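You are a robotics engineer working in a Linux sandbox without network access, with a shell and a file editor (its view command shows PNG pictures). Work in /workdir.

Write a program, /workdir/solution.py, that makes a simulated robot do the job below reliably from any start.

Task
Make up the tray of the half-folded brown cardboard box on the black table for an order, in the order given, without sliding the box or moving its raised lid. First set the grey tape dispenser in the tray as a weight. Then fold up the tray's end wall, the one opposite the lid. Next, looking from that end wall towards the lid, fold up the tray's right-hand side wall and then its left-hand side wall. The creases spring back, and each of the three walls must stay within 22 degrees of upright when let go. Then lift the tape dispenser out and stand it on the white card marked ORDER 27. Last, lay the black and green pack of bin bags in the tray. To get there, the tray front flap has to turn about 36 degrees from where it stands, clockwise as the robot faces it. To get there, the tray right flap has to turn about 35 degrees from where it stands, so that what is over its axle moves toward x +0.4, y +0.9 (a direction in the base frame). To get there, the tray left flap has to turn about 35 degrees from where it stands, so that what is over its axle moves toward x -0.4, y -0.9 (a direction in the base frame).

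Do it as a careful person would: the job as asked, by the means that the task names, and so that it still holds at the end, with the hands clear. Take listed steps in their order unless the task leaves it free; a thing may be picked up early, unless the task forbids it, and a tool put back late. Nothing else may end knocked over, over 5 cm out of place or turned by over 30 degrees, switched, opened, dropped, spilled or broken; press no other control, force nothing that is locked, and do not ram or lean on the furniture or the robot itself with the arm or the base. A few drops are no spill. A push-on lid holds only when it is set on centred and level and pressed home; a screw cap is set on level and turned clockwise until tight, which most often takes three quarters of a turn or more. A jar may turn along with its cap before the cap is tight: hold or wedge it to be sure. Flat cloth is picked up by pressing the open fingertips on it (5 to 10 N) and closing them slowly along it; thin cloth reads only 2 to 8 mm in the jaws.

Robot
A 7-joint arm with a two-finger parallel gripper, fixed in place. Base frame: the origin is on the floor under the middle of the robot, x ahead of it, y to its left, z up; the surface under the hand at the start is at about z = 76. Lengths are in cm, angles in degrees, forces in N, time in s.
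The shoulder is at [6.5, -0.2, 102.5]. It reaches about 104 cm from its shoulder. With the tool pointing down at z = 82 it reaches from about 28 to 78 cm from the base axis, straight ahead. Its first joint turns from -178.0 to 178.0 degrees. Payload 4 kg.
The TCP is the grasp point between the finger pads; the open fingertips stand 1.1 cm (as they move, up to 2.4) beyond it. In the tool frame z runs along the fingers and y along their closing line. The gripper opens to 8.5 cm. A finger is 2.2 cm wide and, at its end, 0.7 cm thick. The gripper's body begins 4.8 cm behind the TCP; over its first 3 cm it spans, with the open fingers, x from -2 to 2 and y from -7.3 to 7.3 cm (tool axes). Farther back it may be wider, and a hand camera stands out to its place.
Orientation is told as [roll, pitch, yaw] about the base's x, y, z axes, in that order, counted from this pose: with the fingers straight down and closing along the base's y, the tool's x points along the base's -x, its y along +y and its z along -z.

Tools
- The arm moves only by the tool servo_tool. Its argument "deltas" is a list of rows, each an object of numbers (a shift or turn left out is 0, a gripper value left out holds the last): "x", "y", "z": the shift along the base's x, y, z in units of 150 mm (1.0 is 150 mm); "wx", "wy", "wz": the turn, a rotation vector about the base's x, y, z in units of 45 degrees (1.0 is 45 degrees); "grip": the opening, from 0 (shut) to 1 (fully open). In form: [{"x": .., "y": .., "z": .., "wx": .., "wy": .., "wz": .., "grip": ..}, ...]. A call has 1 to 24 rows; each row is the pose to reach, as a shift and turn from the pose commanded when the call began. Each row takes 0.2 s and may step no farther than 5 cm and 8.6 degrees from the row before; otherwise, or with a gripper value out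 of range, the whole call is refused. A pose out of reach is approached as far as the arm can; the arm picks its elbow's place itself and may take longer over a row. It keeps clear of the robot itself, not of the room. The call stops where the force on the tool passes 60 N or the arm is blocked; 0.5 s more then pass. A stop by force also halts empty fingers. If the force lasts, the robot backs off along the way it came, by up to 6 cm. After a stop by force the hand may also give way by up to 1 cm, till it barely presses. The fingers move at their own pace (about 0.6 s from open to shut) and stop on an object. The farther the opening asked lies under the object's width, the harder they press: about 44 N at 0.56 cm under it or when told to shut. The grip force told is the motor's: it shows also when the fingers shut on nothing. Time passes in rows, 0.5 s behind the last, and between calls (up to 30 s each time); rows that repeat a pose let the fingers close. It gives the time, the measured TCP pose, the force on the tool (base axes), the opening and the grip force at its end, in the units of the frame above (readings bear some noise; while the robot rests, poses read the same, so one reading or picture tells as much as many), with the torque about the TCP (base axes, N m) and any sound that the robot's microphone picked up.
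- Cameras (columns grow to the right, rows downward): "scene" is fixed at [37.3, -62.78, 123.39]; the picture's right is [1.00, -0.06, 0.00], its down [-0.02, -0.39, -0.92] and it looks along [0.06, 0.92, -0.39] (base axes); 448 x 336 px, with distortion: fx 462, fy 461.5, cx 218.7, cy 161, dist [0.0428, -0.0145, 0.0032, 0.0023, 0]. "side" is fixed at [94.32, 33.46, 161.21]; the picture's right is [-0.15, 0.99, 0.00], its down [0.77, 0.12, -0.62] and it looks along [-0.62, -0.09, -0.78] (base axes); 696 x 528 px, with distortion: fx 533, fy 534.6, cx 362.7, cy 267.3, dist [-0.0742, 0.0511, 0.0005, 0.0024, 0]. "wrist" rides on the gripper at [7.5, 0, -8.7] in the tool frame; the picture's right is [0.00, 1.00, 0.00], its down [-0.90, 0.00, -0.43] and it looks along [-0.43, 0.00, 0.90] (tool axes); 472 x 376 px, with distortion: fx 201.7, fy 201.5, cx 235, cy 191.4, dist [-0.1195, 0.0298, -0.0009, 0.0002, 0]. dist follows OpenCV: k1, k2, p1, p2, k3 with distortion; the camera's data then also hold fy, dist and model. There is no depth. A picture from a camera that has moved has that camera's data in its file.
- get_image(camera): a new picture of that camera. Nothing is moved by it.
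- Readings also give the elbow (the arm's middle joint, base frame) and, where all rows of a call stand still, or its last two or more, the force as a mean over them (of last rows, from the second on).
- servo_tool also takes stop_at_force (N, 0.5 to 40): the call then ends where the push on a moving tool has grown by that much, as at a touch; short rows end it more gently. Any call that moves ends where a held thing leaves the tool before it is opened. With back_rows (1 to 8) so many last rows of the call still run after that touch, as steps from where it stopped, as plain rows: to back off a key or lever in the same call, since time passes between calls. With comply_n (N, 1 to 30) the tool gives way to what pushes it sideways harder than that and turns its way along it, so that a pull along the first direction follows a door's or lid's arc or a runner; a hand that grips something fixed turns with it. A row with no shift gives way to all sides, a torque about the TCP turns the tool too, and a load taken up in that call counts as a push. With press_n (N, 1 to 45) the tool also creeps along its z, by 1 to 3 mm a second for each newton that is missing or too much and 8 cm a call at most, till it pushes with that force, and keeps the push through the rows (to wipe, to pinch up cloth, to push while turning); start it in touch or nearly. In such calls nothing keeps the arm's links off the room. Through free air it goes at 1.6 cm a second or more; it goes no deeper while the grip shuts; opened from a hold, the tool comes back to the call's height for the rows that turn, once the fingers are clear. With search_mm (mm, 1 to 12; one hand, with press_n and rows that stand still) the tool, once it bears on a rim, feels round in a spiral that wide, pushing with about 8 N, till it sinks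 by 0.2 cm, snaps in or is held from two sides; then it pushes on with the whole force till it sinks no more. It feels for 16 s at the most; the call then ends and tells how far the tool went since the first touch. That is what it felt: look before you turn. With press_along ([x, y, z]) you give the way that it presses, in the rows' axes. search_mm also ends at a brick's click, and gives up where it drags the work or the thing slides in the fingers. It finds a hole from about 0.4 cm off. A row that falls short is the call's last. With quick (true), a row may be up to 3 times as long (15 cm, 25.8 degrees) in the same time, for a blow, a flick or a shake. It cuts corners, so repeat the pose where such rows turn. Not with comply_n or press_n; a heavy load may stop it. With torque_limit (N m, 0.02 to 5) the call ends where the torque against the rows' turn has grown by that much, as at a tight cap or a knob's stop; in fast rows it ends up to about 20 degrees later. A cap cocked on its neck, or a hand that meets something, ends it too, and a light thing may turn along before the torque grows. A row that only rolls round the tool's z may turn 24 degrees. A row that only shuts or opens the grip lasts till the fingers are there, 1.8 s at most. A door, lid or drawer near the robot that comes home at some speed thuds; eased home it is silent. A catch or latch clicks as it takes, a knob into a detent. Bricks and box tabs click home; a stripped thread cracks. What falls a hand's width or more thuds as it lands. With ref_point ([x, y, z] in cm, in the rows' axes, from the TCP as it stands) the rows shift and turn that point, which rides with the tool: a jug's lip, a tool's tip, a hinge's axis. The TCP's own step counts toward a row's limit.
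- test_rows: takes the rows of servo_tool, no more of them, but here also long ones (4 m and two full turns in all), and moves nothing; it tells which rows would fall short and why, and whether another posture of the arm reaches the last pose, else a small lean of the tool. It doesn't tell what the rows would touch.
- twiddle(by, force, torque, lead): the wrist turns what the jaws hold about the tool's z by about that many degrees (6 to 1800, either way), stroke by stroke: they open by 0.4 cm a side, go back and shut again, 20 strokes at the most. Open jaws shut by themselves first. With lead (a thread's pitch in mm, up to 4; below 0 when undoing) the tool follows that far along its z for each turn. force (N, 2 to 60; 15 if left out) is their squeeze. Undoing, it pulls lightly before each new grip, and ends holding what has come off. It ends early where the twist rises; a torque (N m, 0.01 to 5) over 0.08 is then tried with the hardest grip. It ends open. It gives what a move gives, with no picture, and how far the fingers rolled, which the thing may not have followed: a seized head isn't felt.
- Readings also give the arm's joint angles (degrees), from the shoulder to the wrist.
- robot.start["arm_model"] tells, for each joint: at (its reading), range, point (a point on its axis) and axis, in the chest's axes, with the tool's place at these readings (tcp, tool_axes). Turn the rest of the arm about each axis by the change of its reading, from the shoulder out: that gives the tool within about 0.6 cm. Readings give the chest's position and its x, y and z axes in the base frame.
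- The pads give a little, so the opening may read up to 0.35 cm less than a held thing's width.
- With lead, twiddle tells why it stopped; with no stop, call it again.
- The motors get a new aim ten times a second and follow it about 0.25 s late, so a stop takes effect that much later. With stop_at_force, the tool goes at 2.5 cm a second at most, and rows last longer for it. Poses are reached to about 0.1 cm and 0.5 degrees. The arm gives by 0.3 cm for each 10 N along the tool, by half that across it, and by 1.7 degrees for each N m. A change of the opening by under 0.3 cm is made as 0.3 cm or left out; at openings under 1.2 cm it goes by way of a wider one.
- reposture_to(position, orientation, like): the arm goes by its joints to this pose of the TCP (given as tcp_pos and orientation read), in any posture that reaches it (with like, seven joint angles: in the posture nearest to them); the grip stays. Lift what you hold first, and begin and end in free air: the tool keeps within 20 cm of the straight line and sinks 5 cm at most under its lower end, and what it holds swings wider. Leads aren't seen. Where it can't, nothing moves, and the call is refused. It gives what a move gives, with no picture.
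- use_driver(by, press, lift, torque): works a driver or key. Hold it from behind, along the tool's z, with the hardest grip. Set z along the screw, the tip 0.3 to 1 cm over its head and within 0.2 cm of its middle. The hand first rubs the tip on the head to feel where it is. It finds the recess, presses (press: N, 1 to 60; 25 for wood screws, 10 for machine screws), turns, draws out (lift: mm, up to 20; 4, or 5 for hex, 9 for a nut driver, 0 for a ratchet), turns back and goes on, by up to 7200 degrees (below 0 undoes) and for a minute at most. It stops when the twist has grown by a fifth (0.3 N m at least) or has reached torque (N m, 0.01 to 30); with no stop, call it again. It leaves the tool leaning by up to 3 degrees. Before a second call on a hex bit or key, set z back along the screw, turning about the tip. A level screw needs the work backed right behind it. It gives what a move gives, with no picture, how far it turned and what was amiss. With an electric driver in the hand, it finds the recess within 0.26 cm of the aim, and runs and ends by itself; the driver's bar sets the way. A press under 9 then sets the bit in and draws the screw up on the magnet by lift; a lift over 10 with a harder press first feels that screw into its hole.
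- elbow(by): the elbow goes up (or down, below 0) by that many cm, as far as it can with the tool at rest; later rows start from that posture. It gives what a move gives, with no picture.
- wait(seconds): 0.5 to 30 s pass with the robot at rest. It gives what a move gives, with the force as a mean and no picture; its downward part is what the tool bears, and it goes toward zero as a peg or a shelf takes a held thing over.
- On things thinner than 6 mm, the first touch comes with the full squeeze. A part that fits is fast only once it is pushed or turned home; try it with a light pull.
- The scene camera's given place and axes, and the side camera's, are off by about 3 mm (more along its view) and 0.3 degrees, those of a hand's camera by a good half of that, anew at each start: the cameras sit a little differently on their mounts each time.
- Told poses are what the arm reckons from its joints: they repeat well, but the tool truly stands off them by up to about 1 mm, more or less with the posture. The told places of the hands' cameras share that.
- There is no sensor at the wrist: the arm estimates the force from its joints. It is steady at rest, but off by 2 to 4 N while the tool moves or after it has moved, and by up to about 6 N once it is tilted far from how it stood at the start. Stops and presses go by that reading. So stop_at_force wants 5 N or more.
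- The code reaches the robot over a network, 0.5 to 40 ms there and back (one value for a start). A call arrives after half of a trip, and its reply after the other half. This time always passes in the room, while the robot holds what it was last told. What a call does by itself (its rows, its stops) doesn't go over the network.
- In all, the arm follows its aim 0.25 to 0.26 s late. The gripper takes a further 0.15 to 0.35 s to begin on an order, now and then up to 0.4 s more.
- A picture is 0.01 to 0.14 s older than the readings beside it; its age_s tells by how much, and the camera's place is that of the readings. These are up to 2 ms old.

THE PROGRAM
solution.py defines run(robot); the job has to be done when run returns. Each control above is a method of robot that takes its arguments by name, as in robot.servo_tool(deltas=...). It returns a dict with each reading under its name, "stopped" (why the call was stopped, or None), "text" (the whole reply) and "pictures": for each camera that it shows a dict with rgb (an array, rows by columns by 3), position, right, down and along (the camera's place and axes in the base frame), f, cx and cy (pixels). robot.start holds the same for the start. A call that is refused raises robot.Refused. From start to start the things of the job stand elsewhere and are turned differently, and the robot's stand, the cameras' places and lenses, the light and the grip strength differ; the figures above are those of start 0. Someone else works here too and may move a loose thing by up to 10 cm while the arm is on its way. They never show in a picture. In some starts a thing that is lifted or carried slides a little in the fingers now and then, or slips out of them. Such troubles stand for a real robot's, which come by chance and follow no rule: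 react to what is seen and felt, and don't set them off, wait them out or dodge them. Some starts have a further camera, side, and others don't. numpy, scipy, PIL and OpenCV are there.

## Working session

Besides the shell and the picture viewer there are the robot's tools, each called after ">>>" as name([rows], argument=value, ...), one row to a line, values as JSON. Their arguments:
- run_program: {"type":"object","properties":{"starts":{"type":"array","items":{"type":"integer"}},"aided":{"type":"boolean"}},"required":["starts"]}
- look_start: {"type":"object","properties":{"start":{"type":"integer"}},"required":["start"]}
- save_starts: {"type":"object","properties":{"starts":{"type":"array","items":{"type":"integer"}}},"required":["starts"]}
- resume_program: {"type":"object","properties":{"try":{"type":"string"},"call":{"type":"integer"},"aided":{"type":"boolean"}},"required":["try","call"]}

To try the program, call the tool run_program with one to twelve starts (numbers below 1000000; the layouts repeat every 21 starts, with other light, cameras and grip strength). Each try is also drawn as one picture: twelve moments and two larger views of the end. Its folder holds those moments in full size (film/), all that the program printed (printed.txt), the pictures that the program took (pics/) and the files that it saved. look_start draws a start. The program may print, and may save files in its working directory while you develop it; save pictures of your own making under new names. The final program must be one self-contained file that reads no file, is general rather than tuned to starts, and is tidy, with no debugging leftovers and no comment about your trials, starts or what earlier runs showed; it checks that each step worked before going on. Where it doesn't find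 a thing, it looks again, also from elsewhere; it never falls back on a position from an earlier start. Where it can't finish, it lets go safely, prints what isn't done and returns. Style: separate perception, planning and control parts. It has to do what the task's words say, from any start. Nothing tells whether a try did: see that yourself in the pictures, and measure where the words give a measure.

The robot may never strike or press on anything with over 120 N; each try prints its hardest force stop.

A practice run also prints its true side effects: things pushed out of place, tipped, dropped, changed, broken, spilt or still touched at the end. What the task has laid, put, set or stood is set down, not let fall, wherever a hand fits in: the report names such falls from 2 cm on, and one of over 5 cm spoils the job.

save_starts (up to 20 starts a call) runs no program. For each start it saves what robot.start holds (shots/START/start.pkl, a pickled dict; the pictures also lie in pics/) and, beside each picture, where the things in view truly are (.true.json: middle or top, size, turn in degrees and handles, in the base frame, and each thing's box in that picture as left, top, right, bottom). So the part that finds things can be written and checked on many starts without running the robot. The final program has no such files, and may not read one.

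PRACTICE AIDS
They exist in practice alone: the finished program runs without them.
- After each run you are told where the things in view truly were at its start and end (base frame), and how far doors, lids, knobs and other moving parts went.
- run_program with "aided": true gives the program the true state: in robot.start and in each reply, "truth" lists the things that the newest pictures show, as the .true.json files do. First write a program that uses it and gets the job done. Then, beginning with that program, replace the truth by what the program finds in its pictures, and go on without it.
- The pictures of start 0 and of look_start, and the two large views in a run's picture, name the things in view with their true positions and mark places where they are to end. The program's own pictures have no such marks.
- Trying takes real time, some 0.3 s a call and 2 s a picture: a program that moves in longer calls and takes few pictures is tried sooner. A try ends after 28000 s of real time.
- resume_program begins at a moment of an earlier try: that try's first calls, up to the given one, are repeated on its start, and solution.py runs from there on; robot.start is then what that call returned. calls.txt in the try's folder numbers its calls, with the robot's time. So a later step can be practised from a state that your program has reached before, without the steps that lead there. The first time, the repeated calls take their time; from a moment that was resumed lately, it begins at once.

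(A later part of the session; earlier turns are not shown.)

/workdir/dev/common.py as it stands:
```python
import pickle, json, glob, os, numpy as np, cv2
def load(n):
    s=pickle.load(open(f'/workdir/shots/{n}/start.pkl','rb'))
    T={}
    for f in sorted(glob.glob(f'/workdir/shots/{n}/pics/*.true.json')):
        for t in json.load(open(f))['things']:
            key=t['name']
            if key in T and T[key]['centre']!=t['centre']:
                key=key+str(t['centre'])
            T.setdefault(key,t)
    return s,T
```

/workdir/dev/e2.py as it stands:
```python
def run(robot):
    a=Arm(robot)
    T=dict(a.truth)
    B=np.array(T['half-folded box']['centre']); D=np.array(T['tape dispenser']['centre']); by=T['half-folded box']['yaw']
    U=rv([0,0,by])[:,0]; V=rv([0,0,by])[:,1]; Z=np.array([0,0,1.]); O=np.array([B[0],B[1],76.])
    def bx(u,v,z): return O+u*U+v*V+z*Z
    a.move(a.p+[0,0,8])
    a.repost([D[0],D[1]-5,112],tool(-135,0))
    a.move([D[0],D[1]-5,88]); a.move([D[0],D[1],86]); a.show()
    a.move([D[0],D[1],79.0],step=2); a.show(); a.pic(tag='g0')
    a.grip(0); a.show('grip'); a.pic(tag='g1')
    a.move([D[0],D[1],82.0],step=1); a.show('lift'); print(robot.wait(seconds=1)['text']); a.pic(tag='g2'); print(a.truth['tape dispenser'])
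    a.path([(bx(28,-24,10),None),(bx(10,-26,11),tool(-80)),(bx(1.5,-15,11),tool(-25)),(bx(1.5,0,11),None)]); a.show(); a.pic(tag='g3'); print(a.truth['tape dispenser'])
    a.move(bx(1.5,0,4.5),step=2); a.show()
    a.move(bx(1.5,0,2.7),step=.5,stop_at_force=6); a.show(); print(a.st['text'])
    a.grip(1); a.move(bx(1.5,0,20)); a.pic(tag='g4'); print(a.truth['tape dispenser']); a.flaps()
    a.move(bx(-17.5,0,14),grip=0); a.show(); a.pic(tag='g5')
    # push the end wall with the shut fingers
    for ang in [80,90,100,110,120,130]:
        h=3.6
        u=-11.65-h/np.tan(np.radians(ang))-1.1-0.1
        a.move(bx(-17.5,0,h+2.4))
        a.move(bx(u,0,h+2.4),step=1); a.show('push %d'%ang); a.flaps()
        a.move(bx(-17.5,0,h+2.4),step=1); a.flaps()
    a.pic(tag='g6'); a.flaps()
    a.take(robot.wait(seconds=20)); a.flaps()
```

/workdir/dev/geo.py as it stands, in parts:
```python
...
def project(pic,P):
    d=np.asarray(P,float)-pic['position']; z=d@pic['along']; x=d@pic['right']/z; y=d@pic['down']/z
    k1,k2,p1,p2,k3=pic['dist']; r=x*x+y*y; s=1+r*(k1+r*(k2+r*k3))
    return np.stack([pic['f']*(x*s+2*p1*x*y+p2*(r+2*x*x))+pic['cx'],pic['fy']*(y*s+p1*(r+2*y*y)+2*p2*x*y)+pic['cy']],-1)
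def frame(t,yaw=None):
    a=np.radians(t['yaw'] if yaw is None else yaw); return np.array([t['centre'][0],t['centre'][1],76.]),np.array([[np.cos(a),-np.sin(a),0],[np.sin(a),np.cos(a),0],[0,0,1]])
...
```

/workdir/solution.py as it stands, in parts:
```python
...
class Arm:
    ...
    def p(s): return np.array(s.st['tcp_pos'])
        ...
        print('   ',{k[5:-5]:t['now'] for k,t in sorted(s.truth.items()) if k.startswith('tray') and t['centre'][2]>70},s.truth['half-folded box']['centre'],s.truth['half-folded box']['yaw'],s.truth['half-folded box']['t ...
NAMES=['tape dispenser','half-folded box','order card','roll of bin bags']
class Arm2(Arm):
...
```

View /workdir/view/a.png

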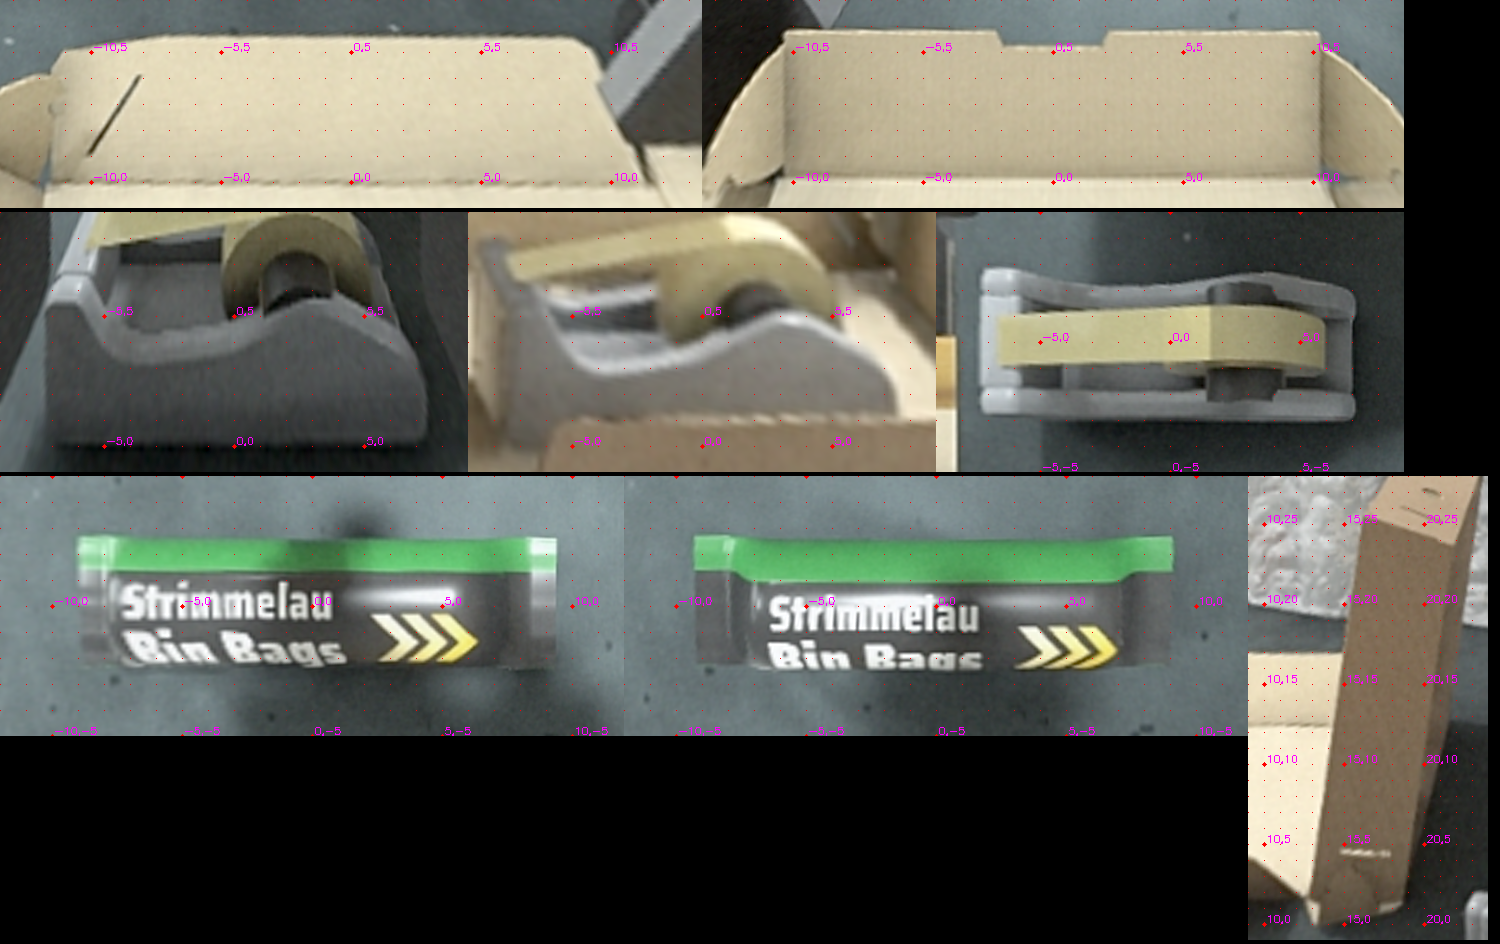

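```bash
cd /workdir
cat > dev/s0_head.py <<'E'
"""Make up the tray of a half-folded cardboard box and pack it.

The tape dispenser goes into the tray as a weight, the end wall and the two
side walls are folded up, the dispenser goes onto the order card and the pack
of bin bags into the tray.

Parts: shapes of the things, perception, planning, control, and the job.
Lengths are in cm and angles in degrees, in the robot's base frame unless a
thing's own frame is named.
"""
import copy
import itertools
from dataclasses import dataclass, field, replace

import cv2
import numpy as np
from scipy.spatial.transform import Rotation

TABLE_Z = 76.0
UP = np.array([0.0, 0.0, 1.0])


def turn(axis, degrees):
    """The rotation matrix for a turn about a unit axis."""
    return Rotation.from_rotvec(np.asarray(axis, float) * degrees, degrees=True).as_matrix()


def heading(degrees):
    """The level unit vector with this bearing."""
    return np.array([np.cos(np.radians(degrees)), np.sin(np.radians(degrees)), 0.0])


def wrap(degrees, period=360.0):
    return (degrees + period / 2) % period - period / 2


# =============================================================================
# Shapes of the things
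# =============================================================================

TABLE = (62, 76, 78)
BEIGE = (225, 210, 168)
BROWN = (150, 116, 84)
WHITE = (235, 235, 235)
GREY = (122, 125, 132)
DARK = (52, 52, 54)
TAPE = (180, 170, 108)
GREEN = (48, 150, 62)
PRINT = (135, 135, 135)
YELLOW = (150, 135, 60)


class Shape:
    """Flat, convex, four-cornered faces, each with a colour for its front and its back."""

    def __init__(self, faces):
        self.corners = np.array([face[0] for face in faces], float)
        c = self.corners
        normals = np.cross(c[:, 2] - c[:, 0], c[:, 3] - c[:, 1])
        self.normals = normals / np.linalg.norm(normals, axis=1, keepdims=True)
        self.inwards = np.cross(self.normals[:, None], np.roll(c, -1, axis=1) - c)
        shade = 0.72 + 0.28 * np.abs(self.normals[:, 2, None, None])
        self.colours = shade * np.array([(face[1], face[-1]) for face in faces], float)

    def cast(self, origin, rays):
        """How far each ray goes to the shape (inf if it misses), and the colour it meets."""
        facing = rays @ self.normals.T
        offset = np.sum(self.normals * (self.corners[:, 0] - origin), axis=1)
        length = offset / np.where(np.abs(facing) < 1e-9, 1e-9, facing)
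        hit = length > 0
        for k in range(4):
            inwards = self.inwards[:, k]
            inside = np.sum(inwards * (origin - self.corners[:, k]), axis=1)
            hit &= inside + length * (rays @ inwards.T) >= 0
        length = np.where(hit, length, np.inf)
        rows, nearest = np.arange(len(rays)), length.argmin(axis=1)
        back = (facing[rows, nearest] > 0).astype(int)
        return length[rows, nearest], self.colours[nearest, back]


def band(profile, y0, y1, colour):
    """The faces swept by an (x, z) profile from y0 to y1."""
    return [([(a[0], y0, a[1]), (b[0], y0, b[1]), (b[0], y1, b[1]), (a[0], y1, a[1])], colour)
            for a, b in zip(profile, profile[1:])]


def dispenser_shape():
    """x runs from the cutter to the roll."""
    cheek = [(-7.4, 5.5), (-6.0, 5.5), (-4.8, 3.3), (-1.5, 3.3), (3.3, 5.5), (6.2, 4.0), (7.4, 2.2)]
    roll = [(2.7 + 2.8 * np.cos(a), 4.4 + 2.8 * np.sin(a)) for a in np.radians([-30, 15, 60, 105])]
    faces = band([(-7.4, 0), (-7.4, 5.5), (-5.9, 5.5)], -2.9, 2.9, GREY)
    faces += band([(7.4, 0), (7.4, 2.2), (6.3, 2.2)], -2.9, 2.9, GREY)
    faces += band([(-5.9, 5.5), (-5.9, 1.5), (6.3, 1.5)], -2.0, 2.0, (80, 82, 86))
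    faces += band([(1.3, 4.4), (1.8, 5.7), (3.6, 5.7), (4.1, 4.4)], -2.1, 2.1, DARK)
    faces += band(roll + [(-6.7, 5.6)], -1.0, 1.0, TAPE)
    for side in (-1, 1):
        faces += band(cheek, 2.0 * side, 2.9 * side, GREY)
        y = 2.9 * side
        faces += [([(a[0], y, 0), (b[0], y, 0), (b[0], y, b[1]), (a[0], y, a[1])], GREY)
                  for a, b in zip(cheek, cheek[1:])]
        faces += [([(x, side, z) for x, z in roll], TAPE),
                  ([(x, side, z) for x, z in (roll[3], (0.0, 5.0), (0.3, 3.0), roll[0])], TAPE)]
    return Shape(faces)


def pack_shape(roll):
    """A round pack along x with flat sealed ends, rolled about its axis by `roll`."""
    def ring(x, angle, flat=False):
        a = np.radians(angle)
        point = turn((1, 0, 0), roll) @ (x, 2.55 * np.sin(a), (0.05 if flat else 2.55) * np.cos(a))
        return point + (0, 0, 2.65)

    faces = []
    for half in (0, 180):
        for a, b, label in ((-90, -62, None), (-62, -20, 2), (-20, 18, 1), (18, 33, None),
                            (33, 62, 0), (62, 90, 0)):
            a, b = a + half, b + half
            plain = GREEN if label == 0 else DARK
            spans = {1: [(-7.5, 1.0, PRINT), (1.0, 7.5, DARK)],
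                     2: [(-7.5, 1.5, PRINT), (1.5, 6.4, YELLOW), (6.4, 7.5, DARK)]}
            for x0, x1, colour in spans.get(label, [(-7.5, 7.5, plain)]):
                faces.append(([ring(x0, a), ring(x1, a), ring(x1, b), ring(x0, b)], colour))
            for end in (-1, 1):
                faces.append(([ring(7.5 * end, a), ring(9.3 * end, a, True),
                               ring(9.3 * end, b, True), ring(7.5 * end, b)], plain))
    return Shape(faces)


def card_shape():
    return Shape(band([(-6.35, 0.2), (6.35, 0.2)], -3.8, 3.8, WHITE))


@dataclass(frozen=True)
class Wall:
    """A wall of the tray in the box's frame: x points to the lid, y to the left."""
    name: str
    bearing: float      # of the level direction out of the tray
    crease: float       # how far the crease is from the tray's middle
    height: float
    rim: tuple          # the straight stretches of the top edge, along the crease

    def point(self, along, up, angle):
        """A point of the wall when it is folded `angle` up from flat."""
        out = self.crease + up * np.cos(np.radians(angle))
        return (heading(self.bearing) * out + heading(self.bearing + 90) * along
                + UP * (0.1 + up * np.sin(np.radians(angle))))


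WALLS = (Wall("end wall", 180.0, 11.65, 5.75, ((-10.0, -2.6), (2.6, 10.0))),
         Wall("right-hand wall", -90.0, 10.6, 5.6, ((-7.3, 8.2),)),
         Wall("left-hand wall", 90.0, 10.6, 5.6, ((-8.2, 7.3),)))
HALF_FOLDED = (54.0, 55.0, 55.0)
TRAY_FLOOR = 0.2
# The raised lid's left-hand side: the foot and top of its back, the top and foot of its rim.
LID_SIDE = np.array([(17.9, 11.4, 0.1), (21.05, 11.4, 22.8), (15.6, 13.1, 24.6), (12.2, 13.1, 0.6)])
LID_TOP = 25.3


def box_shape(angles):
    """The box with its walls at these angles. A face's front is the inside of the box."""
    left, right = LID_SIDE, LID_SIDE * (1, -1, 1)
    brim = np.array([(15.6, 11.2, LID_TOP), (15.6, -11.2, LID_TOP)])
    faces = [[(-11.65, -10.6, 0.2), (17.9, -10.6, 0.2), (17.9, 10.6, 0.2), (-11.65, 10.6, 0.2)],
             [right[0], right[1], left[1], left[0]], left, right[::-1],
             [left[1], right[1], brim[1], brim[0]]]
    for wall, angle in zip(WALLS, angles):
        low, high = {180.0: (-10.3, 10.3), -90.0: (-11.2, 9.0), 90.0: (-9.0, 11.2)}[wall.bearing]
        half = max(-low, high)
        faces.append([wall.point(half, 0, angle), wall.point(-half, 0, angle),
                      wall.point(low, wall.height, angle), wall.point(high, wall.height, angle)])
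    return Shape([(corners, BEIGE, BROWN) for corners in faces])


@dataclass(frozen=True)
class Kind:
    """A sort of thing: its looks, its size and the scale of the detail that shows it."""
    name: str
    shapes: tuple       # the ways in which it may look
    size: tuple
    grain: float
    period: float = 360.0


BOX = Kind("box", (box_shape(HALF_FOLDED),), (23.3, 21.2, 5.8), 2.4)
CARD = Kind("order card", (card_shape(),), (12.7, 7.6, 0.2), 1.0, 180.0)
DISPENSER = Kind("tape dispenser", (dispenser_shape(),), (15.0, 5.8, 7.2), 0.8)
PACK = Kind("pack of bin bags", tuple(pack_shape(r) for r in range(0, 180, 30)), (19.0, 5.0, 5.2), 0.9)


@dataclass(frozen=True, eq=False)
class Thing:
    """A thing at a place: `position` is the middle of its underside."""
    kind: Kind
    shape: Shape
    position: np.ndarray
    yaw: float
    score: float = 0.0
    angles: tuple = field(default=HALF_FOLDED)

    @property
    def axes(self):
        return turn(UP, self.yaw)

    def to_base(self, points):
        return self.position + np.asarray(points, float) @ self.axes.T

    def to_own(self, points):
        return (np.asarray(points, float) - self.position) @ self.axes

    def cast(self, origin, rays):
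        return self.shape.cast(self.to_own(origin), rays @ self.axes)

    def with_angles(self, angles):
        return replace(self, angles=tuple(angles), shape=box_shape(angles))

    def shift_from(self, other):
        """How far, at the most, a point of this thing is from where it was in `other`."""
        turned = np.radians(abs(wrap(self.yaw - other.yaw, 180.0)))
        return np.linalg.norm((self.position - other.position)[:2]) + turned * self.kind.size[0] / 2


E
cat > dev/s1_perception.py <<'E'
# =============================================================================
# Perception
# =============================================================================

# What the open gripper hides of the wrist picture, in the camera's normalised coordinates.
GRIPPER_OUTLINE = np.array([(-1.3, 0.70), (-0.85, 0.37), (-0.68, 0.40), (-0.43, 0.12), (-0.31, 0.12),
                            (-0.31, 0.27), (-0.39, 0.50), (-0.25, 0.59), (0.25, 0.59), (0.39, 0.50),
                            (0.31, 0.27), (0.31, 0.12), (0.45, 0.12), (0.68, 0.40), (0.85, 0.37),
                            (1.3, 0.70), (1.3, 1.2), (-1.3, 1.2)])
FINGERTIP_ROW = 0.12


def colour_features(rgb):
    """Lightness, warmth and greenness; the last two hardly change with the shading."""
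    red, green, blue = np.moveaxis(np.asarray(rgb, np.float32), -1, 0)
    total = red + green + blue + 45.0
    return np.stack([0.2 * np.log(total), 1.5 * (red - blue) / total,
                     (2 * green - red - blue) / total], axis=-1)


class View:
    """One picture with its camera, and which of its pixels may be used."""

    def __init__(self, picture):
        self.origin = np.array(picture["position"], float)
        self.axes = np.array([picture["right"], picture["down"], picture["along"]], float)
        self.focal = np.array([picture["f"], picture.get("fy", picture["f"])], float)
        self.centre = np.array([picture["cx"], picture["cy"]], float)
        self.dist = np.array(picture.get("dist", np.zeros(5)), float)
        self.features = colour_features(picture["rgb"])
        self.usable = np.zeros(self.features.shape[:2], np.uint8)
        self.usable[3:-3, 3:-3] = 1
        self._blurred = {}

    def hide_gripper(self, is_open):
        if is_open:
            outline = GRIPPER_OUTLINE * self.focal + self.centre
            cv2.fillPoly(self.usable, [outline.round().astype(np.int32)], 0)
        else:
            self.usable[int(FINGERTIP_ROW * self.focal[1] + self.centre[1]):] = 0

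    def without(self, *things):
        """The same view with the pixels of these things left out."""
        height, width = self.usable.shape
        pixels = np.stack(np.meshgrid(np.arange(1.5, width, 4), np.arange(1.5, height, 4)), axis=-1)
        flat = cv2.undistortPoints(((pixels - self.centre) / self.focal).reshape(-1, 1, 2), np.eye(3), self.dist)
        rays = np.c_[flat[:, 0], np.ones(len(flat))] @ self.axes
        covered = np.zeros(len(rays), bool)
        for thing in things:
            if thing is not None:
                covered |= np.isfinite(thing.cast(self.origin, rays)[0])
        covered = cv2.resize(covered.reshape(pixels.shape[:2]).astype(np.uint8), (width, height))
        other = copy.copy(self)
        other.usable = self.usable * (1 - cv2.dilate(covered, np.ones((7, 7), np.uint8)))
        return other

    def project(self, points):
        """The pixels of points; what is behind the camera or far off its axis lands outside."""
        x, y, z = np.moveaxis(((points - self.origin) @ self.axes.T).astype(np.float32), -1, 0)
        k1, k2, p1, p2, k3 = (float(k) for k in self.dist)
        x, y = x / np.maximum(z, 0.01), y / np.maximum(z, 0.01)
        r2 = np.minimum(x * x + y * y, 3.5)
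        scale = 1 + r2 * (k1 + r2 * (k2 + r2 * k3))
        xd = x * scale + 2 * p1 * x * y + p2 * (r2 + 2 * x * x)
        yd = y * scale + 2 * p2 * x * y + p1 * (r2 + 2 * y * y)
        pixels = np.stack([xd, yd], axis=-1) * self.focal + self.centre
        return np.where(((z > 1) & (r2 < 3.5))[..., None], pixels, -100).astype(np.float32)

    def pixels_per_cm(self, point):
        return self.focal[0] / np.linalg.norm(point - self.origin)

    def read(self, pixels, blur):
        """The features at a 2-D array of pixels, blurred by so many pixels, and their usability."""
        level = int(round(2 * np.log2(max(blur, 0.5))))
        if level not in self._blurred:
            self._blurred[level] = cv2.GaussianBlur(self.features, (0, 0), 2 ** (level / 2))
        return (cv2.remap(self._blurred[level], pixels, None, cv2.INTER_LINEAR),
                cv2.remap(self.usable, pixels, None, cv2.INTER_NEAREST).astype(np.float32))


class Template:
    """How a thing and a rim of ground round it look from one view, as points in its own frame."""

    def __init__(self, view, thing, ground, spacing):
        corners = thing.to_base(thing.shape.corners.reshape(-1, 3))
        middle = (corners.min(axis=0) + corners.max(axis=0)) / 2
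        distance = np.linalg.norm(middle - view.origin)
        along = (middle - view.origin) / distance
        right = np.cross(along, view.axes[1])
        right /= np.linalg.norm(right)
        plane = np.array([right, np.cross(along, right)])
        seen = corners - view.origin
        outline = seen @ plane.T * (distance / np.maximum(seen @ along, 0.4 * distance))[:, None]
        rim = max(1, round(1.6 * thing.kind.grain / spacing))
        steps = [np.arange(low - (rim + 0.37) * spacing, high + rim * spacing, spacing)
                 for low, high in zip(outline.min(axis=0), outline.max(axis=0))]
        grid = np.stack(np.meshgrid(*steps), axis=-1)
        rays = along * distance + grid.reshape(-1, 2) @ plane
        length, colours = thing.cast(view.origin, rays)
        hit = np.isfinite(length)
        near = cv2.dilate(hit.reshape(grid.shape[:2]).astype(np.uint8), np.ones((3, 3), np.uint8), iterations=rim)
        keep = near.ravel() > 0
        length = np.where(hit, length, (thing.position[2] - view.origin[2]) / np.minimum(rays[:, 2], -0.1))
        self.points = thing.to_own(view.origin + rays[keep] * length[keep, None])
        self.features = colour_features(np.where(hit[:, None], colours, ground)[keep])
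        self.blur = 0.5 * spacing * view.pixels_per_cm(middle)
        self.view = view

    def scores(self, positions, yaw):
        """The correlation with the picture at each position, less where much is hidden."""
        points = self.points @ turn(UP, yaw).T + positions[:, None]
        seen, weight = self.view.read(self.view.project(points), self.blur)
        count = weight.sum(axis=1) + 1e-6
        seen = seen * weight[..., None]
        seen_sum, own_sum = np.einsum("pnc->pc", seen), weight @ self.features
        both = np.einsum("pnc,nc->p", seen, self.features) - (seen_sum * own_sum).sum(axis=1) / count
        seen_spread = np.einsum("pnc,pnc->p", seen, seen) - (seen_sum ** 2).sum(axis=1) / count
        own_spread = weight @ (self.features ** 2).sum(axis=1) - (own_sum ** 2).sum(axis=1) / count
        floor = count * 0.03 ** 2
        correlation = both / np.sqrt(np.maximum(seen_spread + floor, 1e-9) * np.maximum(own_spread + floor, 1e-9))
        return correlation * np.clip(count / len(self.points) / 0.5, 0, 1)


def square_grid(half_width, step):
    steps = step * np.arange(-round(half_width / step), round(half_width / step) + 1)
    return np.array([(x, y, 0.0) for x in steps for y in steps])


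def refine(view, thing, ground):
    """Slide and turn a thing to where it matches the picture best."""
    for share in (1.0, 0.5, 0.25, 0.12):
        step = share * thing.kind.grain
        template = Template(view, thing, ground, max(share, 0.45) * thing.kind.grain)
        for _ in range(4):
            positions = thing.position + square_grid(2 * step, step)
            yaws = thing.yaw + np.degrees(2.5 * step / thing.kind.size[0]) * np.arange(-1, 2)
            scores = np.array([template.scores(positions, yaw) for yaw in yaws])
            i, j = np.unravel_index(scores.argmax(), scores.shape)
            thing = replace(thing, position=positions[j], yaw=wrap(yaws[i]), score=float(scores[i, j]))
            if (i, j) == (1, len(positions) // 2):
                break
    return thing


def best_look(view, thing, ground):
    """Refine a thing in the one of its looks that suits the picture best."""
    if len(thing.kind.shapes) == 1:
        return refine(view, thing, ground)
    looks = [replace(thing, shape=shape, yaw=thing.yaw + half_turn)
             for shape in thing.kind.shapes for half_turn in (0, 180)]
    positions = thing.position + square_grid(2.0, 0.5)
    rated = []
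    for look in looks:
        scores = Template(view, look, ground, thing.kind.grain).scores(positions, look.yaw)
        rated.append(replace(look, position=positions[scores.argmax()], score=float(scores.max())))
    rated.sort(key=lambda look: -look.score)
    return max((refine(view, look, ground) for look in rated[:3]), key=lambda look: look.score)


def search(view, kind, middle, radius, ground, allowed=None, shapes=None):
    """The best match for a kind of thing, in any yaw, within a square round `middle`."""
    step = 1.5 * kind.grain
    tile = min(radius, 14.0)
    found = []
    for centre in middle + square_grid(radius - tile, 2 * tile):
        positions = centre + square_grid(tile, step)
        shown = view.read(view.project(positions[None] + UP * kind.size[2] / 2), 0)[1][0] > 0
        positions = positions[shown & allowed(positions) if allowed else shown]
        if not len(positions):
            continue
        for shape, yaw in itertools.product(shapes or kind.shapes[::2], np.arange(0, kind.period, 15.0)):
            thing = Thing(kind, shape, positions.mean(axis=0), yaw)
            scores = Template(view, thing, ground, 1.2 * kind.grain).scores(positions, yaw)
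            found.append(replace(thing, position=positions[scores.argmax()], score=float(scores.max())))
    distinct = []
    for thing in sorted(found, key=lambda thing: -thing.score):
        if len(distinct) < 5 and all(np.linalg.norm(thing.position - other.position) > 3 * step
                                     or abs(wrap(thing.yaw - other.yaw, kind.period)) > 35 for other in distinct):
            distinct.append(thing)
    refined = [refine(view, thing, ground) for thing in distinct]
    return best_look(view, max(refined, key=lambda thing: thing.score), ground) if refined else None


E
cat > dev/build.sh <<'E'
cd /workdir/dev; cat s0_head.py s1_perception.py $(ls s2_*.py s3_*.py s4_*.py 2>/dev/null) > sol.py
E
cat > dev/ev1.py <<'E'
import sys,time
from common import *
from sol import *
K={'half-folded box':BOX,'order card':CARD,'tape dispenser':DISPENSER,'roll of bin bags':PACK}
def ok(p):
    r=np.hypot(p[:,0]-6,p[:,1]); return (r>25)&(r<92)&(p[:,0]>0)
cam=sys.argv[1]
for n in map(int,sys.argv[2:]):
    s,T=load(n); v=View(s['pictures'][cam]); out=f'{n:2d}'
    if cam=='wrist': v.hide_gripper(True)
    for k,kind in K.items():
        t0=time.time(); f=search(v,kind,np.array([48,24,76.]),70,TABLE,ok)
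        if kind is BOX and f and f.score>0.5: v=v.without(f)
        e=f.position[:2]-T[k]['centre'][:2]
        out+=f' | {f.score:.2f} {e[0]:5.1f} {e[1]:5.1f} {wrap(f.yaw-T[k]["yaw"],kind.period):4.0f} {time.time()-t0:3.1f}s'
    print(out,flush=True)
E
sh dev/build.sh; cd dev; export OMP_NUM_THREADS=1 OPENBLAS_NUM_THREADS=1; (python3 ev1.py scene 0 1 2 3 4 5 6 7 > /tmp/o1 & python3 ev1.py scene 8 9 12 13 15 17 28 29 > /tmp/o2; wait); cat /tmp/o1 /tmp/o2
```

```text
 0 | 0.66   0.8   0.8   -1 1.2s | 0.84   0.5   1.4    0 0.4s | 0.60   0.7   0.5    0 2.5s | 0.48  16.1 -18.1 -110 4.0s
 1 | 0.67   0.3   0.4   -1 1.2s | 0.87   0.1   0.3   -0 0.6s | 0.61   0.1   0.4    0 2.2s | 0.47   0.6   1.0    7 3.8s
 2 | 0.64  -0.1   2.0    3 1.2s | 0.81  -0.5   2.2    0 0.6s | 0.55  -9.7 -36.0  105 2.7s | 0.49  -0.3   3.3    7 4.2s
 3 | 0.64  -0.3   1.6    3 1.0s | 0.82  -0.6   2.0   -0 0.5s | 0.66   0.2   1.2    0 2.5s | 0.48  -0.8  -0.5 -173 3.6s
 4 | 0.64  -0.3   1.1    3 0.9s | 0.83  -0.3   1.5   -1 0.4s | 0.61   0.4   0.7    0 2.0s | 0.46   0.5   3.0    6 4.0s
 5 | 0.63   0.0   1.1    2 0.9s | 0.83  -0.4   1.1    0 0.4s | 0.57   0.2   1.0    0 1.7s | 0.52   0.1   1.9    8 2.9s
 6 | 0.62  -0.7   1.8    3 1.1s | 0.76  -1.1   2.9    4 1.1s | 0.56  -0.1   1.5    2 2.7s | 0.48  -0.4   4.2    7 4.2s
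 7 | 0.69   0.3   0.1    1 1.0s | 0.85   0.0   0.5    0 0.4s | 0.65   0.0  -0.3    0 2.5s | 0.48   0.7   1.5    6 5.4s
 8 | 0.66   0.2   0.1    2 1.1s | 0.83   0.2  -0.0   -1 0.4s | 0.60   0.3   0.0    0 2.5s | 0.50   0.7   0.4    7 3.5s
 9 | 0.63  -0.1   1.3    3 1.4s | 0.83  -0.3   1.8    1 0.5s | 0.59   0.3   1.0    0 2.1s | 0.52   1.7  -0.3    4 3.8s
12 | 0.64   0.6   1.5    3 1.1s | 0.78   0.1   2.5   -0 0.7s | 0.54   0.9   1.2    2 3.1s | 0.49   0.9   4.1    6 4.5s
13 | 0.65   0.5   2.1   -1 1.0s | 0.76  -0.1   2.7   -0 0.5s | 0.55   0.2   1.4    3 3.3s | 0.49  31.6 -96.6  134 4.7s
15 | 0.63   0.2   0.7   -1 0.9s | 0.79   0.0   0.0   -1 0.5s | 0.55   0.1   0.6    0 2.6s | 0.47   0.7   1.1    6 4.9s
17 | 0.60  -0.2   0.4    2 0.8s | 0.80  -0.2   0.6   -2 0.3s | 0.58 -31.6 -19.7 -124 1.8s | 0.52   0.2   1.3    9 3.2s
28 | 0.61  -0.3  -1.7    3 0.9s | 0.73  -0.8  -1.4   26 0.4s | 0.57  -0.3  -1.4   -0 2.3s | 0.51   0.9  -2.0    7 4.0s
29 | 0.68  -0.4  -0.2    2 1.0s | 0.82  -0.2  -0.2    0 0.8s | 0.55  -0.3  -0.1    2 4.3s | 0.43  14.7 -18.8 -117 5.0s
```

```bash
cd /workdir/dev; cat > ev2.py <<'E'
import sys,time,glob,pickle
from sol import *
K={'box':('half-folded box',BOX),'card':('order card',CARD),'dis':('tape dispenser',DISPENSER),'bag':('roll of bin bags',PACK)}
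def true(T,k):
    n,kind=K[k]; t=T[n]; z=76.0 if k in('box','card') else max(76.0,t['foot_top_z'][0])
    th=Thing(kind,kind.shapes[0],np.array([*t['centre'][:2],z]),t['yaw'])
    if k=='box': th=th.with_angles([T['tray %s flap'%w]['now'] for w in ('front','right','left')])
    return th
def view(d):
    v=View(d['pic'])
    if d['pic']['rgb'].shape[1]==472: v.hide_gripper(d['gap']>8)
    return v
def ok(p):
    r=np.hypot(p[:,0]-6,p[:,1]); return (r>25)&(r<92)&(p[:,0]>0)
def err(f,t):
    e=t.to_own(f.position); return f'{f.score:.2f} {e[0]:4.1f} {e[1]:4.1f} {wrap(f.yaw-t.yaw,f.kind.period):3.0f}'
if __name__=='__main__':
  cases=[('01_survey','box',40),('01_survey','card',40),('01_survey','bag',40),('01_survey','dis',40),('*_disfar','dis',40),('*_dis_hover','dis',12),('*_dis_near','dis',12),('*_dis2_hover','dis',8),('*_dis2_near','dis',8),('*_tray0','box',12),('*_tray3','box',12),('*_card','card',12),('*_dis2_put','card',12),('*_dis2_put','dis',12),('*_bagfar','bag',40),('*_bag_hover','bag',12),('*_bag_near','bag',12),('*_bag_put','bag',8)]
  for tag,k,rad in cases[int(sys.argv[1])::2]:
    out=f'{tag[2:]:11s}{k:5s}'
    for n in [1,4,5,13,17]:
        f=sorted(glob.glob(f'../runs/006_start{n}/{tag}.pkl'))[-1]; d=pickle.load(open(f,'rb')); T=d['truth']; t=true(T,k); v=view(d); box=true(T,'box')
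        inside=np.abs(box.to_own(t.position)[:2]).max()<8 and k!='box'
        if k=='box': v=v.without(true(T,'dis'))
        elif not inside: v=v.without(box,true(T,'dis') if k=='card' else None)
        mid=(t.position if rad<30 else box.position)+[2.3,-1.7,0]; mid[2]=t.position[2]
        r=search(v,t.kind,mid,rad if rad<30 else 56,BEIGE if inside else TABLE,ok,(t.shape,) if k=='box' else None)
        out+=' | '+(err(r,t) if r else 'none')
    print(out,flush=True)
E
export OMP_NUM_THREADS=1 OPENBLAS_NUM_THREADS=1; (python3 ev2.py 0 > /tmp/o1 & python3 ev2.py 1 > /tmp/o2; wait); paste -d'\n' /tmp/o1 /tmp/o2
```

```text
_survey    box   | 0.68 -0.2  1.0  -1 | 0.66 -0.1  0.7  -1 | 0.67 -0.2  0.3  -1 | 0.64 -0.4  0.6  -1 | 0.69 -0.3  0.3   0
_survey    card  | 0.88  0.3 -0.3  -1 | 0.86  0.0 -0.0   0 | 0.89 -0.2 -0.3   0 | 0.82 -0.2  0.1   0 | 0.88 -0.2 -0.1   0
_survey    bag   | 0.41 -29.4 -16.8 -69 | 0.36 -33.9 -18.8   7 | 0.36 -34.0 -18.7   7 | 0.33 -25.3 -16.8 -160 | 0.39 -35.6 -19.8 -177
_survey    dis   | 0.58 -16.3 56.1 132 | 0.56 -16.9 53.1  -1 | 0.57 -17.3 53.2  -2 | 0.47 -19.3 17.8 -177 | 0.56 -17.2 52.7 -158
disfar     dis   | 0.72  0.3 -0.3  -0 | 0.71  0.1 -0.1   0 | 0.73 -0.0  0.2  -0 | 0.72  0.1  0.2   0 | 0.72  0.1  0.1  -0
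dis_hover  dis   | 0.66 -0.6 -0.3 -179 | 0.67  0.4 -0.0   0 | 0.65 -0.7  0.1 -179 | 0.65 -0.7  0.2 -180 | 0.68  0.5  0.1   0
dis_near   dis   | 0.57 -0.4 -0.2 179 | 0.69  0.2 -0.1   0 | 0.59  0.3  0.1   0 | 0.58  0.2  0.2   0 | 0.68  0.5 -0.1   0
dis2_hover dis   | 0.65  0.2 -0.1  -1 | 0.65 -0.1 -0.0  -1 | 0.66 -0.0  0.3  -0 | 0.65  0.2  0.3  -1 | 0.65  0.2 -0.0  -0
dis2_near  dis   | 0.55 -0.0 -0.1  -0 | 0.47 -3.7 -0.1 -179 | 0.59 -0.0  0.3   1 | 0.58  0.2  0.3  -0 | 0.48 -3.6 -0.1 -179
tray0      box   | 0.60  0.3  0.6   0 | 0.62 -0.1  0.7   1 | 0.61  0.0  0.4   1 | 0.61 -0.3  0.3   1 | 0.60 -0.1  0.7   0
tray3      box   | 0.62  0.2  0.8   2 | 0.64 -0.1  0.7   4 | 0.65  0.0  0.4   2 | 0.63 -0.3  0.3   2 | 0.66 -0.1  0.7   3
card       card  | 0.84  0.2  0.2  -0 | 0.84 -0.0 -0.1   0 | 0.84 -0.2 -0.1   0 | 0.78 -0.3 -0.0  -0 | 0.83 -0.1  0.0   0
dis2_put   card  | 0.47 -18.2  4.2   8 | 0.35 13.1  5.6   1 | 0.40 -18.4  4.3   3 | 0.59 -16.5  6.3 -49 | 0.34 11.7  5.6   3
dis2_put   dis   | 0.70 -0.5 -0.2 -179 | 0.66  0.4 -0.1  -1 | 0.69  0.5  0.2  -1 | 0.66  0.6  0.2  -2 | 0.65  0.4 -0.0   0
bagfar     bag   | 0.68  0.1  3.4 -180 | 0.69  0.1  0.5   0 | 0.69  0.1  3.9 -180 | 0.70 -0.1  4.0 -180 | 0.71  0.1 -0.1  -0
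bag_hover  bag   | 0.69 -0.1  3.4 -180 | 0.70  0.3 -0.1 180 | 0.76  0.4  0.1   0 | 0.70 -0.1  0.1  -0 | 0.75  0.0 -0.2   0
bag_near   bag   | 0.67 -0.2 -0.4   0 | 0.76  0.2  3.8 -180 | 0.76  0.2  3.9 -180 | 0.60 -0.1  0.1  -1 | 0.72  0.1  3.7 -180
bag_put    bag   | 0.64 -1.4 -0.7   0 | 0.70 -1.3 -0.3  -1 | 0.69  0.2  0.0   0 | 0.69 -0.3  0.1   0 | 0.69 -0.5 -0.2   1
```

```bash
cd /workdir/dev; python3 - <<'E'
import re
s=open('s1_perception.py').read()
s=s.replace('self.features = colour_features(picture["rgb"])\n        self.usable = np.zeros(self.features.shape[:2], np.uint8)','self.rgb = np.asarray(picture["rgb"], np.float32)\n        self.usable = np.zeros(self.rgb.shape[:2], np.uint8)')
s=s.replace('cv2.GaussianBlur(self.features, (0, 0), 2 ** (level / 2))','colour_features(cv2.GaussianBlur(self.rgb, (0, 0), 2 ** (level / 2)))')
open('s1_perception.py','w').write(s)
E
sh build.sh; cat > learn.py <<'E'
from ev2 import *
import sol,collections
from geo import tile
def render(v,th,bg):
    h,w=v.usable.shape; px=np.stack(np.meshgrid(np.arange(w),np.arange(h)),-1).astype(float)
    fl=cv2.undistortPoints(((px-v.centre)/v.focal).reshape(-1,1,2),np.eye(3),v.dist); rays=np.c_[fl[:,0],np.ones(len(fl))]@v.axes
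    l,c=th.cast(v.origin,rays); hit=np.isfinite(l).reshape(h,w); return np.where(hit[...,None],c.reshape(h,w,3),bg),hit
if __name__=='__main__':
  ims=[]
  for tag,k in [('*_dis_hover','dis'),('*_dis2_hover','dis'),('*_dis2_put','dis'),('*_bag_hover','bag'),('*_bag_put','bag'),('*_tray0','box'),('*_card','card')]:
    acc=collections.defaultdict(list)
    for n in [1,4,5,13,17]:
        d=pickle.load(open(sorted(glob.glob(f'../runs/006_start{n}/{tag}.pkl'))[-1],'rb')); t=true(d['truth'],k); v=view(d)
        im,hit=render(v,t,np.array(TABLE)); ring=(cv2.dilate(hit.astype(np.uint8),np.ones((21,21)))>0)&~hit&(v.usable>0)
        g=np.median(v.rgb[ring],0); acc['ground'].append(g)
        for name in ['GREY','DARK','TAPE','GREEN','PRINT','YELLOW','BEIGE','WHITE']:
            c=np.array(getattr(sol,name),float); r=im/c; m=hit&(np.ptp(r,axis=2)<1e-4)&(r[...,0]>.7)&(r[...,0]<1.001)&(v.usable>0)
            if m.sum()>30: acc[name].append(v.rgb[m].mean(0)/r[m].mean())
        if n==4 and k in('dis','bag'):
            ys,xs=np.nonzero(hit); b=(slice(max(0,ys.min()-12),ys.max()+12),slice(xs.min()-15,xs.max()+15))
            ims.append(cv2.resize(np.hstack([v.rgb[b],im[b]])[...,::-1].astype(np.uint8),None,fx=1.8,fy=1.8))
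    print(tag,{k:np.mean(x,0).round().astype(int).tolist() for k,x in acc.items()})
  cv2.imwrite('../view/a.png',tile(ims,1500))
E
python3 learn.py
```

```text
*_dis_hover {'ground': [30, 33, 33], 'GREY': [97, 99, 99], 'DARK': [48, 47, 42], 'TAPE': [165, 156, 110]}
*_dis2_hover {'ground': [183, 171, 144], 'GREY': [147, 147, 142], 'DARK': [100, 99, 92], 'TAPE': [191, 183, 137]}
*_dis2_put {'ground': [84, 94, 96], 'GREY': [152, 155, 156], 'DARK': [97, 96, 90], 'TAPE': [213, 205, 157]}
*_bag_hover {'ground': [88, 102, 102], 'DARK': [106, 119, 103], 'GREEN': [87, 163, 98], 'PRINT': [130, 131, 127], 'YELLOW': [138, 132, 91]}
*_bag_put {'ground': [171, 160, 132], 'DARK': [98, 106, 91], 'GREEN': [95, 146, 89], 'PRINT': [135, 134, 129], 'YELLOW': [148, 139, 94]}
*_tray0 {'ground': [88, 94, 86], 'BEIGE': [202, 188, 155]}
*_card {'ground': [85, 96, 97], 'WHITE': [232, 235, 233]}
```

View /workdir/view/a.png

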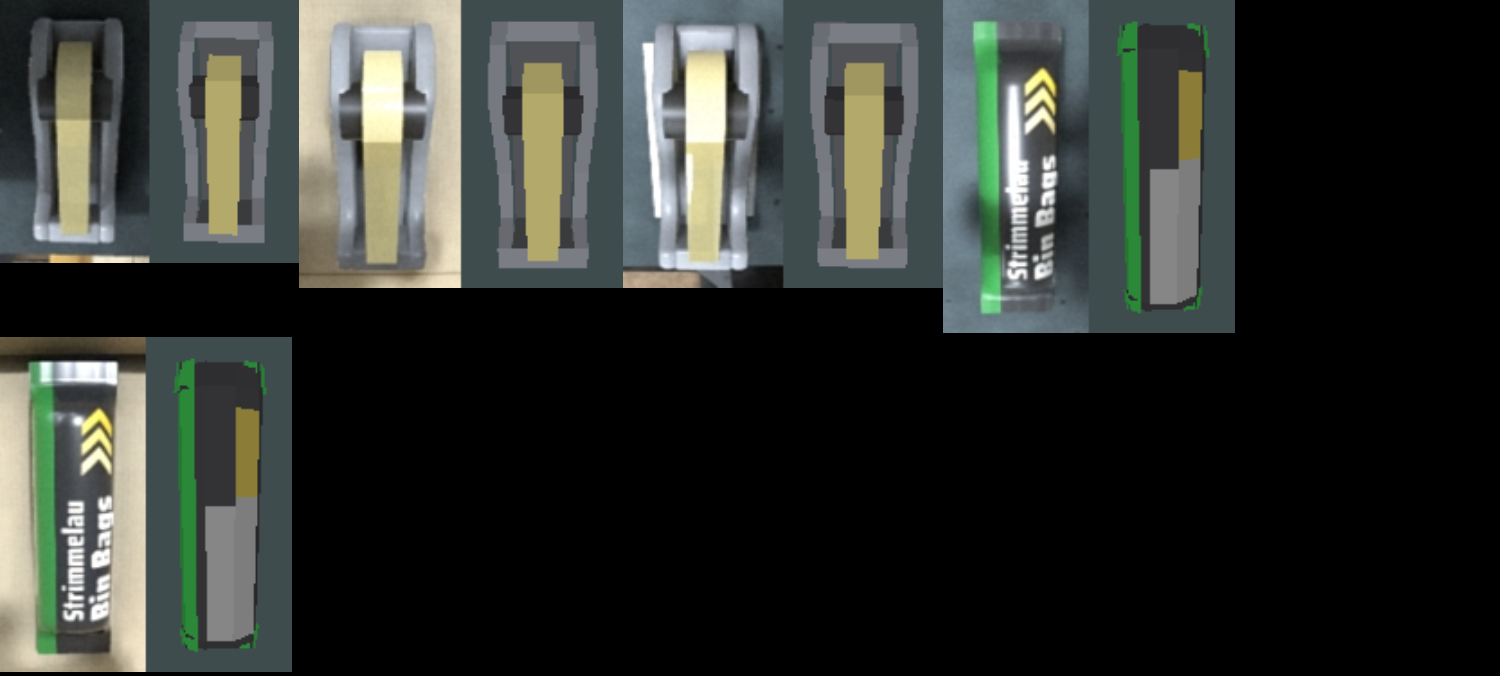

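```bash
cd /workdir/dev; python3 - <<'E'
s=open('s0_head.py').read()
a=s.index('TABLE = (62'); b=s.index('class Shape')
s=s[:a]+'''TABLE = (76, 89, 91)
BEIGE = (215, 201, 166)
BROWN = (160, 126, 94)
WHITE = (235, 235, 235)
GREY = (158, 160, 163)
SHADE = (112, 114, 117)
DARK = (62, 62, 63)
TAPE = (212, 202, 142)
GREEN = (66, 158, 80)
PRINT = (140, 140, 138)
YELLOW = (152, 140, 85)


'''+s[b:]
s=s.replace('(80, 82, 86))','SHADE)').replace('''    roll = [(2.7 + 2.8 * np.cos(a), 4.4 + 2.8 * np.sin(a)) for a in np.radians([-30, 15, 60, 105])]''','''    roll = [(2.8 + 3.1 * np.cos(a), 4.2 + 3.1 * np.sin(a)) for a in np.radians([-20, 20, 60, 105])]''')
a=s.index('def pack_shape'); b=s.index('def card_shape')
s=s[:a]+'''def pack_shape(roll):
    """A round pack along x with flat sealed ends, rolled about its axis by `roll`."""
    def arc(*angles):
        return [(2.55 * np.sin(a), 2.55 * np.cos(a)) for a in np.radians(angles)]

    prints = [(arc(-90, -62), [(-7.7, 7.7, DARK)]),
              (arc(-62, -20), [(-7.7, 1.5, PRINT), (1.5, 6.4, YELLOW), (6.4, 7.7, DARK)]),
              (arc(-20, 16), [(-7.7, 1.0, PRINT), (1.0, 7.7, DARK)]),
              (arc(16, 30), [(-7.7, 7.7, DARK)]),
              (arc(30, 60), [(-7.7, 7.7, GREEN)]),
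              (arc(60, 90), [(-7.7, 7.7, GREEN)]),
              ([(-2.55, 0.02), (1.2, 0.02)], [(-9.3, 9.3, DARK)]),
              ([(1.2, 0.02), (2.55, 0.02)], [(-9.3, 9.3, GREEN)])]
    return Shape([(np.array([(x0, *a), (x1, *a), (x1, *b), (x0, *b)]) @ turn((1, 0, 0), roll + half).T + 2.65 * UP,
                   colour) for half in (0, 180) for (a, b), spans in prints for x0, x1, colour in spans])


'''+s[b:]
open('s0_head.py','w').write(s)
s=open('s1_perception.py').read()
s=s.replace('''        floor = count * 0.03 ** 2
        correlation = both / np.sqrt(np.maximum(seen_spread + floor, 1e-9) * np.maximum(own_spread + floor, 1e-9))
''','''        tint = ((seen_sum - own_sum)[:, 1:] ** 2).sum(axis=1) / count
        seen_spread = np.maximum(seen_spread, 0) + 0.5 * tint + count * 0.02 ** 2
        own_spread = np.maximum(own_spread, 0) + count * 0.02 ** 2
        correlation = both / (0.5 * np.sqrt(seen_spread * own_spread) + 0.25 * (seen_spread + own_spread))
''')
s=s.replace('np.stack([0.2 * np.log(total), 1.5 * (red - blue) / total,\n                     (2 * green - red - blue) / total]','np.stack([0.2 * np.log(total), 1.8 * (red - blue) / total,\n                     1.2 * (2 * green - red - blue) / total]')
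open('s1_perception.py','w').write(s)
E
sh build.sh; export OMP_NUM_THREADS=1 OPENBLAS_NUM_THREADS=1; (python3 ev2.py 0 > /tmp/o1 & python3 ev2.py 1 > /tmp/o2; wait); paste -d'\n' /tmp/o1 /tmp/o2
```

```text
_survey    box   | 0.68 -0.2  1.0  -1 | 0.66 -0.2  1.0  -1 | 0.66  0.1  0.8  -1 | 0.52 -0.5  0.9  -1 | 0.63 -0.1  0.7  -1
_survey    card  | 0.89  0.3 -0.3  -1 | 0.88 -0.0 -0.1   0 | 0.92 -0.2 -0.3  -0 | 0.72 -0.3  0.0   0 | 0.88 -0.1 -0.2   0
_survey    bag   | 0.35 -29.9 -16.9 -65 | 0.39 -33.8 -18.9  15 | 0.40 -34.3 -19.0  10 | 0.34 -33.3 -17.7   7 | 0.34 -33.4 -20.2  18
_survey    dis   | 0.61 -16.3 56.7 127 | 0.59 -18.7 53.3 178 | 0.60 -17.6 53.2  -0 | 0.39 -17.5 55.6 -13 | 0.55 -17.0 52.8 -158
disfar     dis   | 0.79  0.3 -0.3  -0 | 0.79  0.1 -0.0   0 | 0.80  0.1  0.2  -1 | 0.66  0.1  0.2  -1 | 0.75  0.1  0.1  -0
dis_hover  dis   | 0.69 -0.4 -0.2 179 | 0.74  0.4  0.0   0 | 0.73 -0.5  0.2 -180 | 0.62 -0.4  0.3 -180 | 0.70  0.6  0.1  -0
dis_near   dis   | 0.61 -0.3 -0.3 -180 | 0.77  0.1 -0.1   0 | 0.64 -0.4  0.1 -180 | 0.54 -0.1  0.1 -180 | 0.68  0.4 -0.1  -1
dis2_hover dis   | 0.68  0.0 -0.1  -1 | 0.69  0.0 -0.1  -0 | 0.74 -0.0  0.3  -0 | 0.59  0.2  0.3  -1 | 0.70  0.1 -0.0  -0
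dis2_near  dis   | 0.62 -0.0 -0.1  -1 | 0.66 -0.1 -0.0  -0 | 0.70 -0.2  0.4  -0 | 0.56 -0.0  0.3  -0 | 0.63 -0.1 -0.0  -0
tray0      box   | 0.59  0.2  0.8   1 | 0.60 -0.2  1.0   1 | 0.61  0.0  0.5   1 | 0.47 -0.8  0.7   3 | 0.54 -0.1  1.4   0
tray3      box   | 0.66  0.0  1.1   2 | 0.67 -0.2  1.0   2 | 0.66 -0.1  0.7   2 | 0.51 -0.5  0.9   2 | 0.62 -0.2  1.0   2
card       card  | 0.85  0.2  0.2  -0 | 0.86 -0.0 -0.1   0 | 0.87 -0.2 -0.1   0 | 0.69 -0.3 -0.0   0 | 0.83 -0.1  0.0   0
dis2_put   card  | 0.32 -15.7  6.2  88 | 0.29 13.2  5.7   3 | 0.29 12.2  5.7   6 | 0.33 -16.4  6.2 -46 | 0.31 13.2  5.6   4
dis2_put   dis   | 0.73 -0.6 -0.2 -179 | 0.70  0.2 -0.1  -1 | 0.74 -0.6  0.1 -179 | 0.60 -0.4  0.1 180 | 0.67  0.3 -0.0   0
bagfar     bag   | 0.77  0.2 -0.5   0 | 0.79  0.2 -0.1   0 | 0.77  0.2  0.0   0 | 0.72  0.2  0.1   0 | 0.77  0.2 -0.1   0
bag_hover  bag   | 0.79  0.1 -0.4   0 | 0.81  0.2 -0.1   1 | 0.83  0.3  0.1   0 | 0.67 -0.8  4.0 179 | 0.77  0.2 -0.2   0
bag_near   bag   | 0.72  0.1 -0.4   1 | 0.79  0.3 -0.1   0 | 0.80  0.3  0.0   0 | 0.67 -0.5  0.1  -0 | 0.76  0.0 -0.2   1
bag_put    bag   | 0.73  0.4 -0.5   1 | 0.74 -0.6 -0.2   1 | 0.75 -0.1  0.1   0 | 0.65  0.3  0.1   0 | 0.71  0.2 -0.2   1
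```

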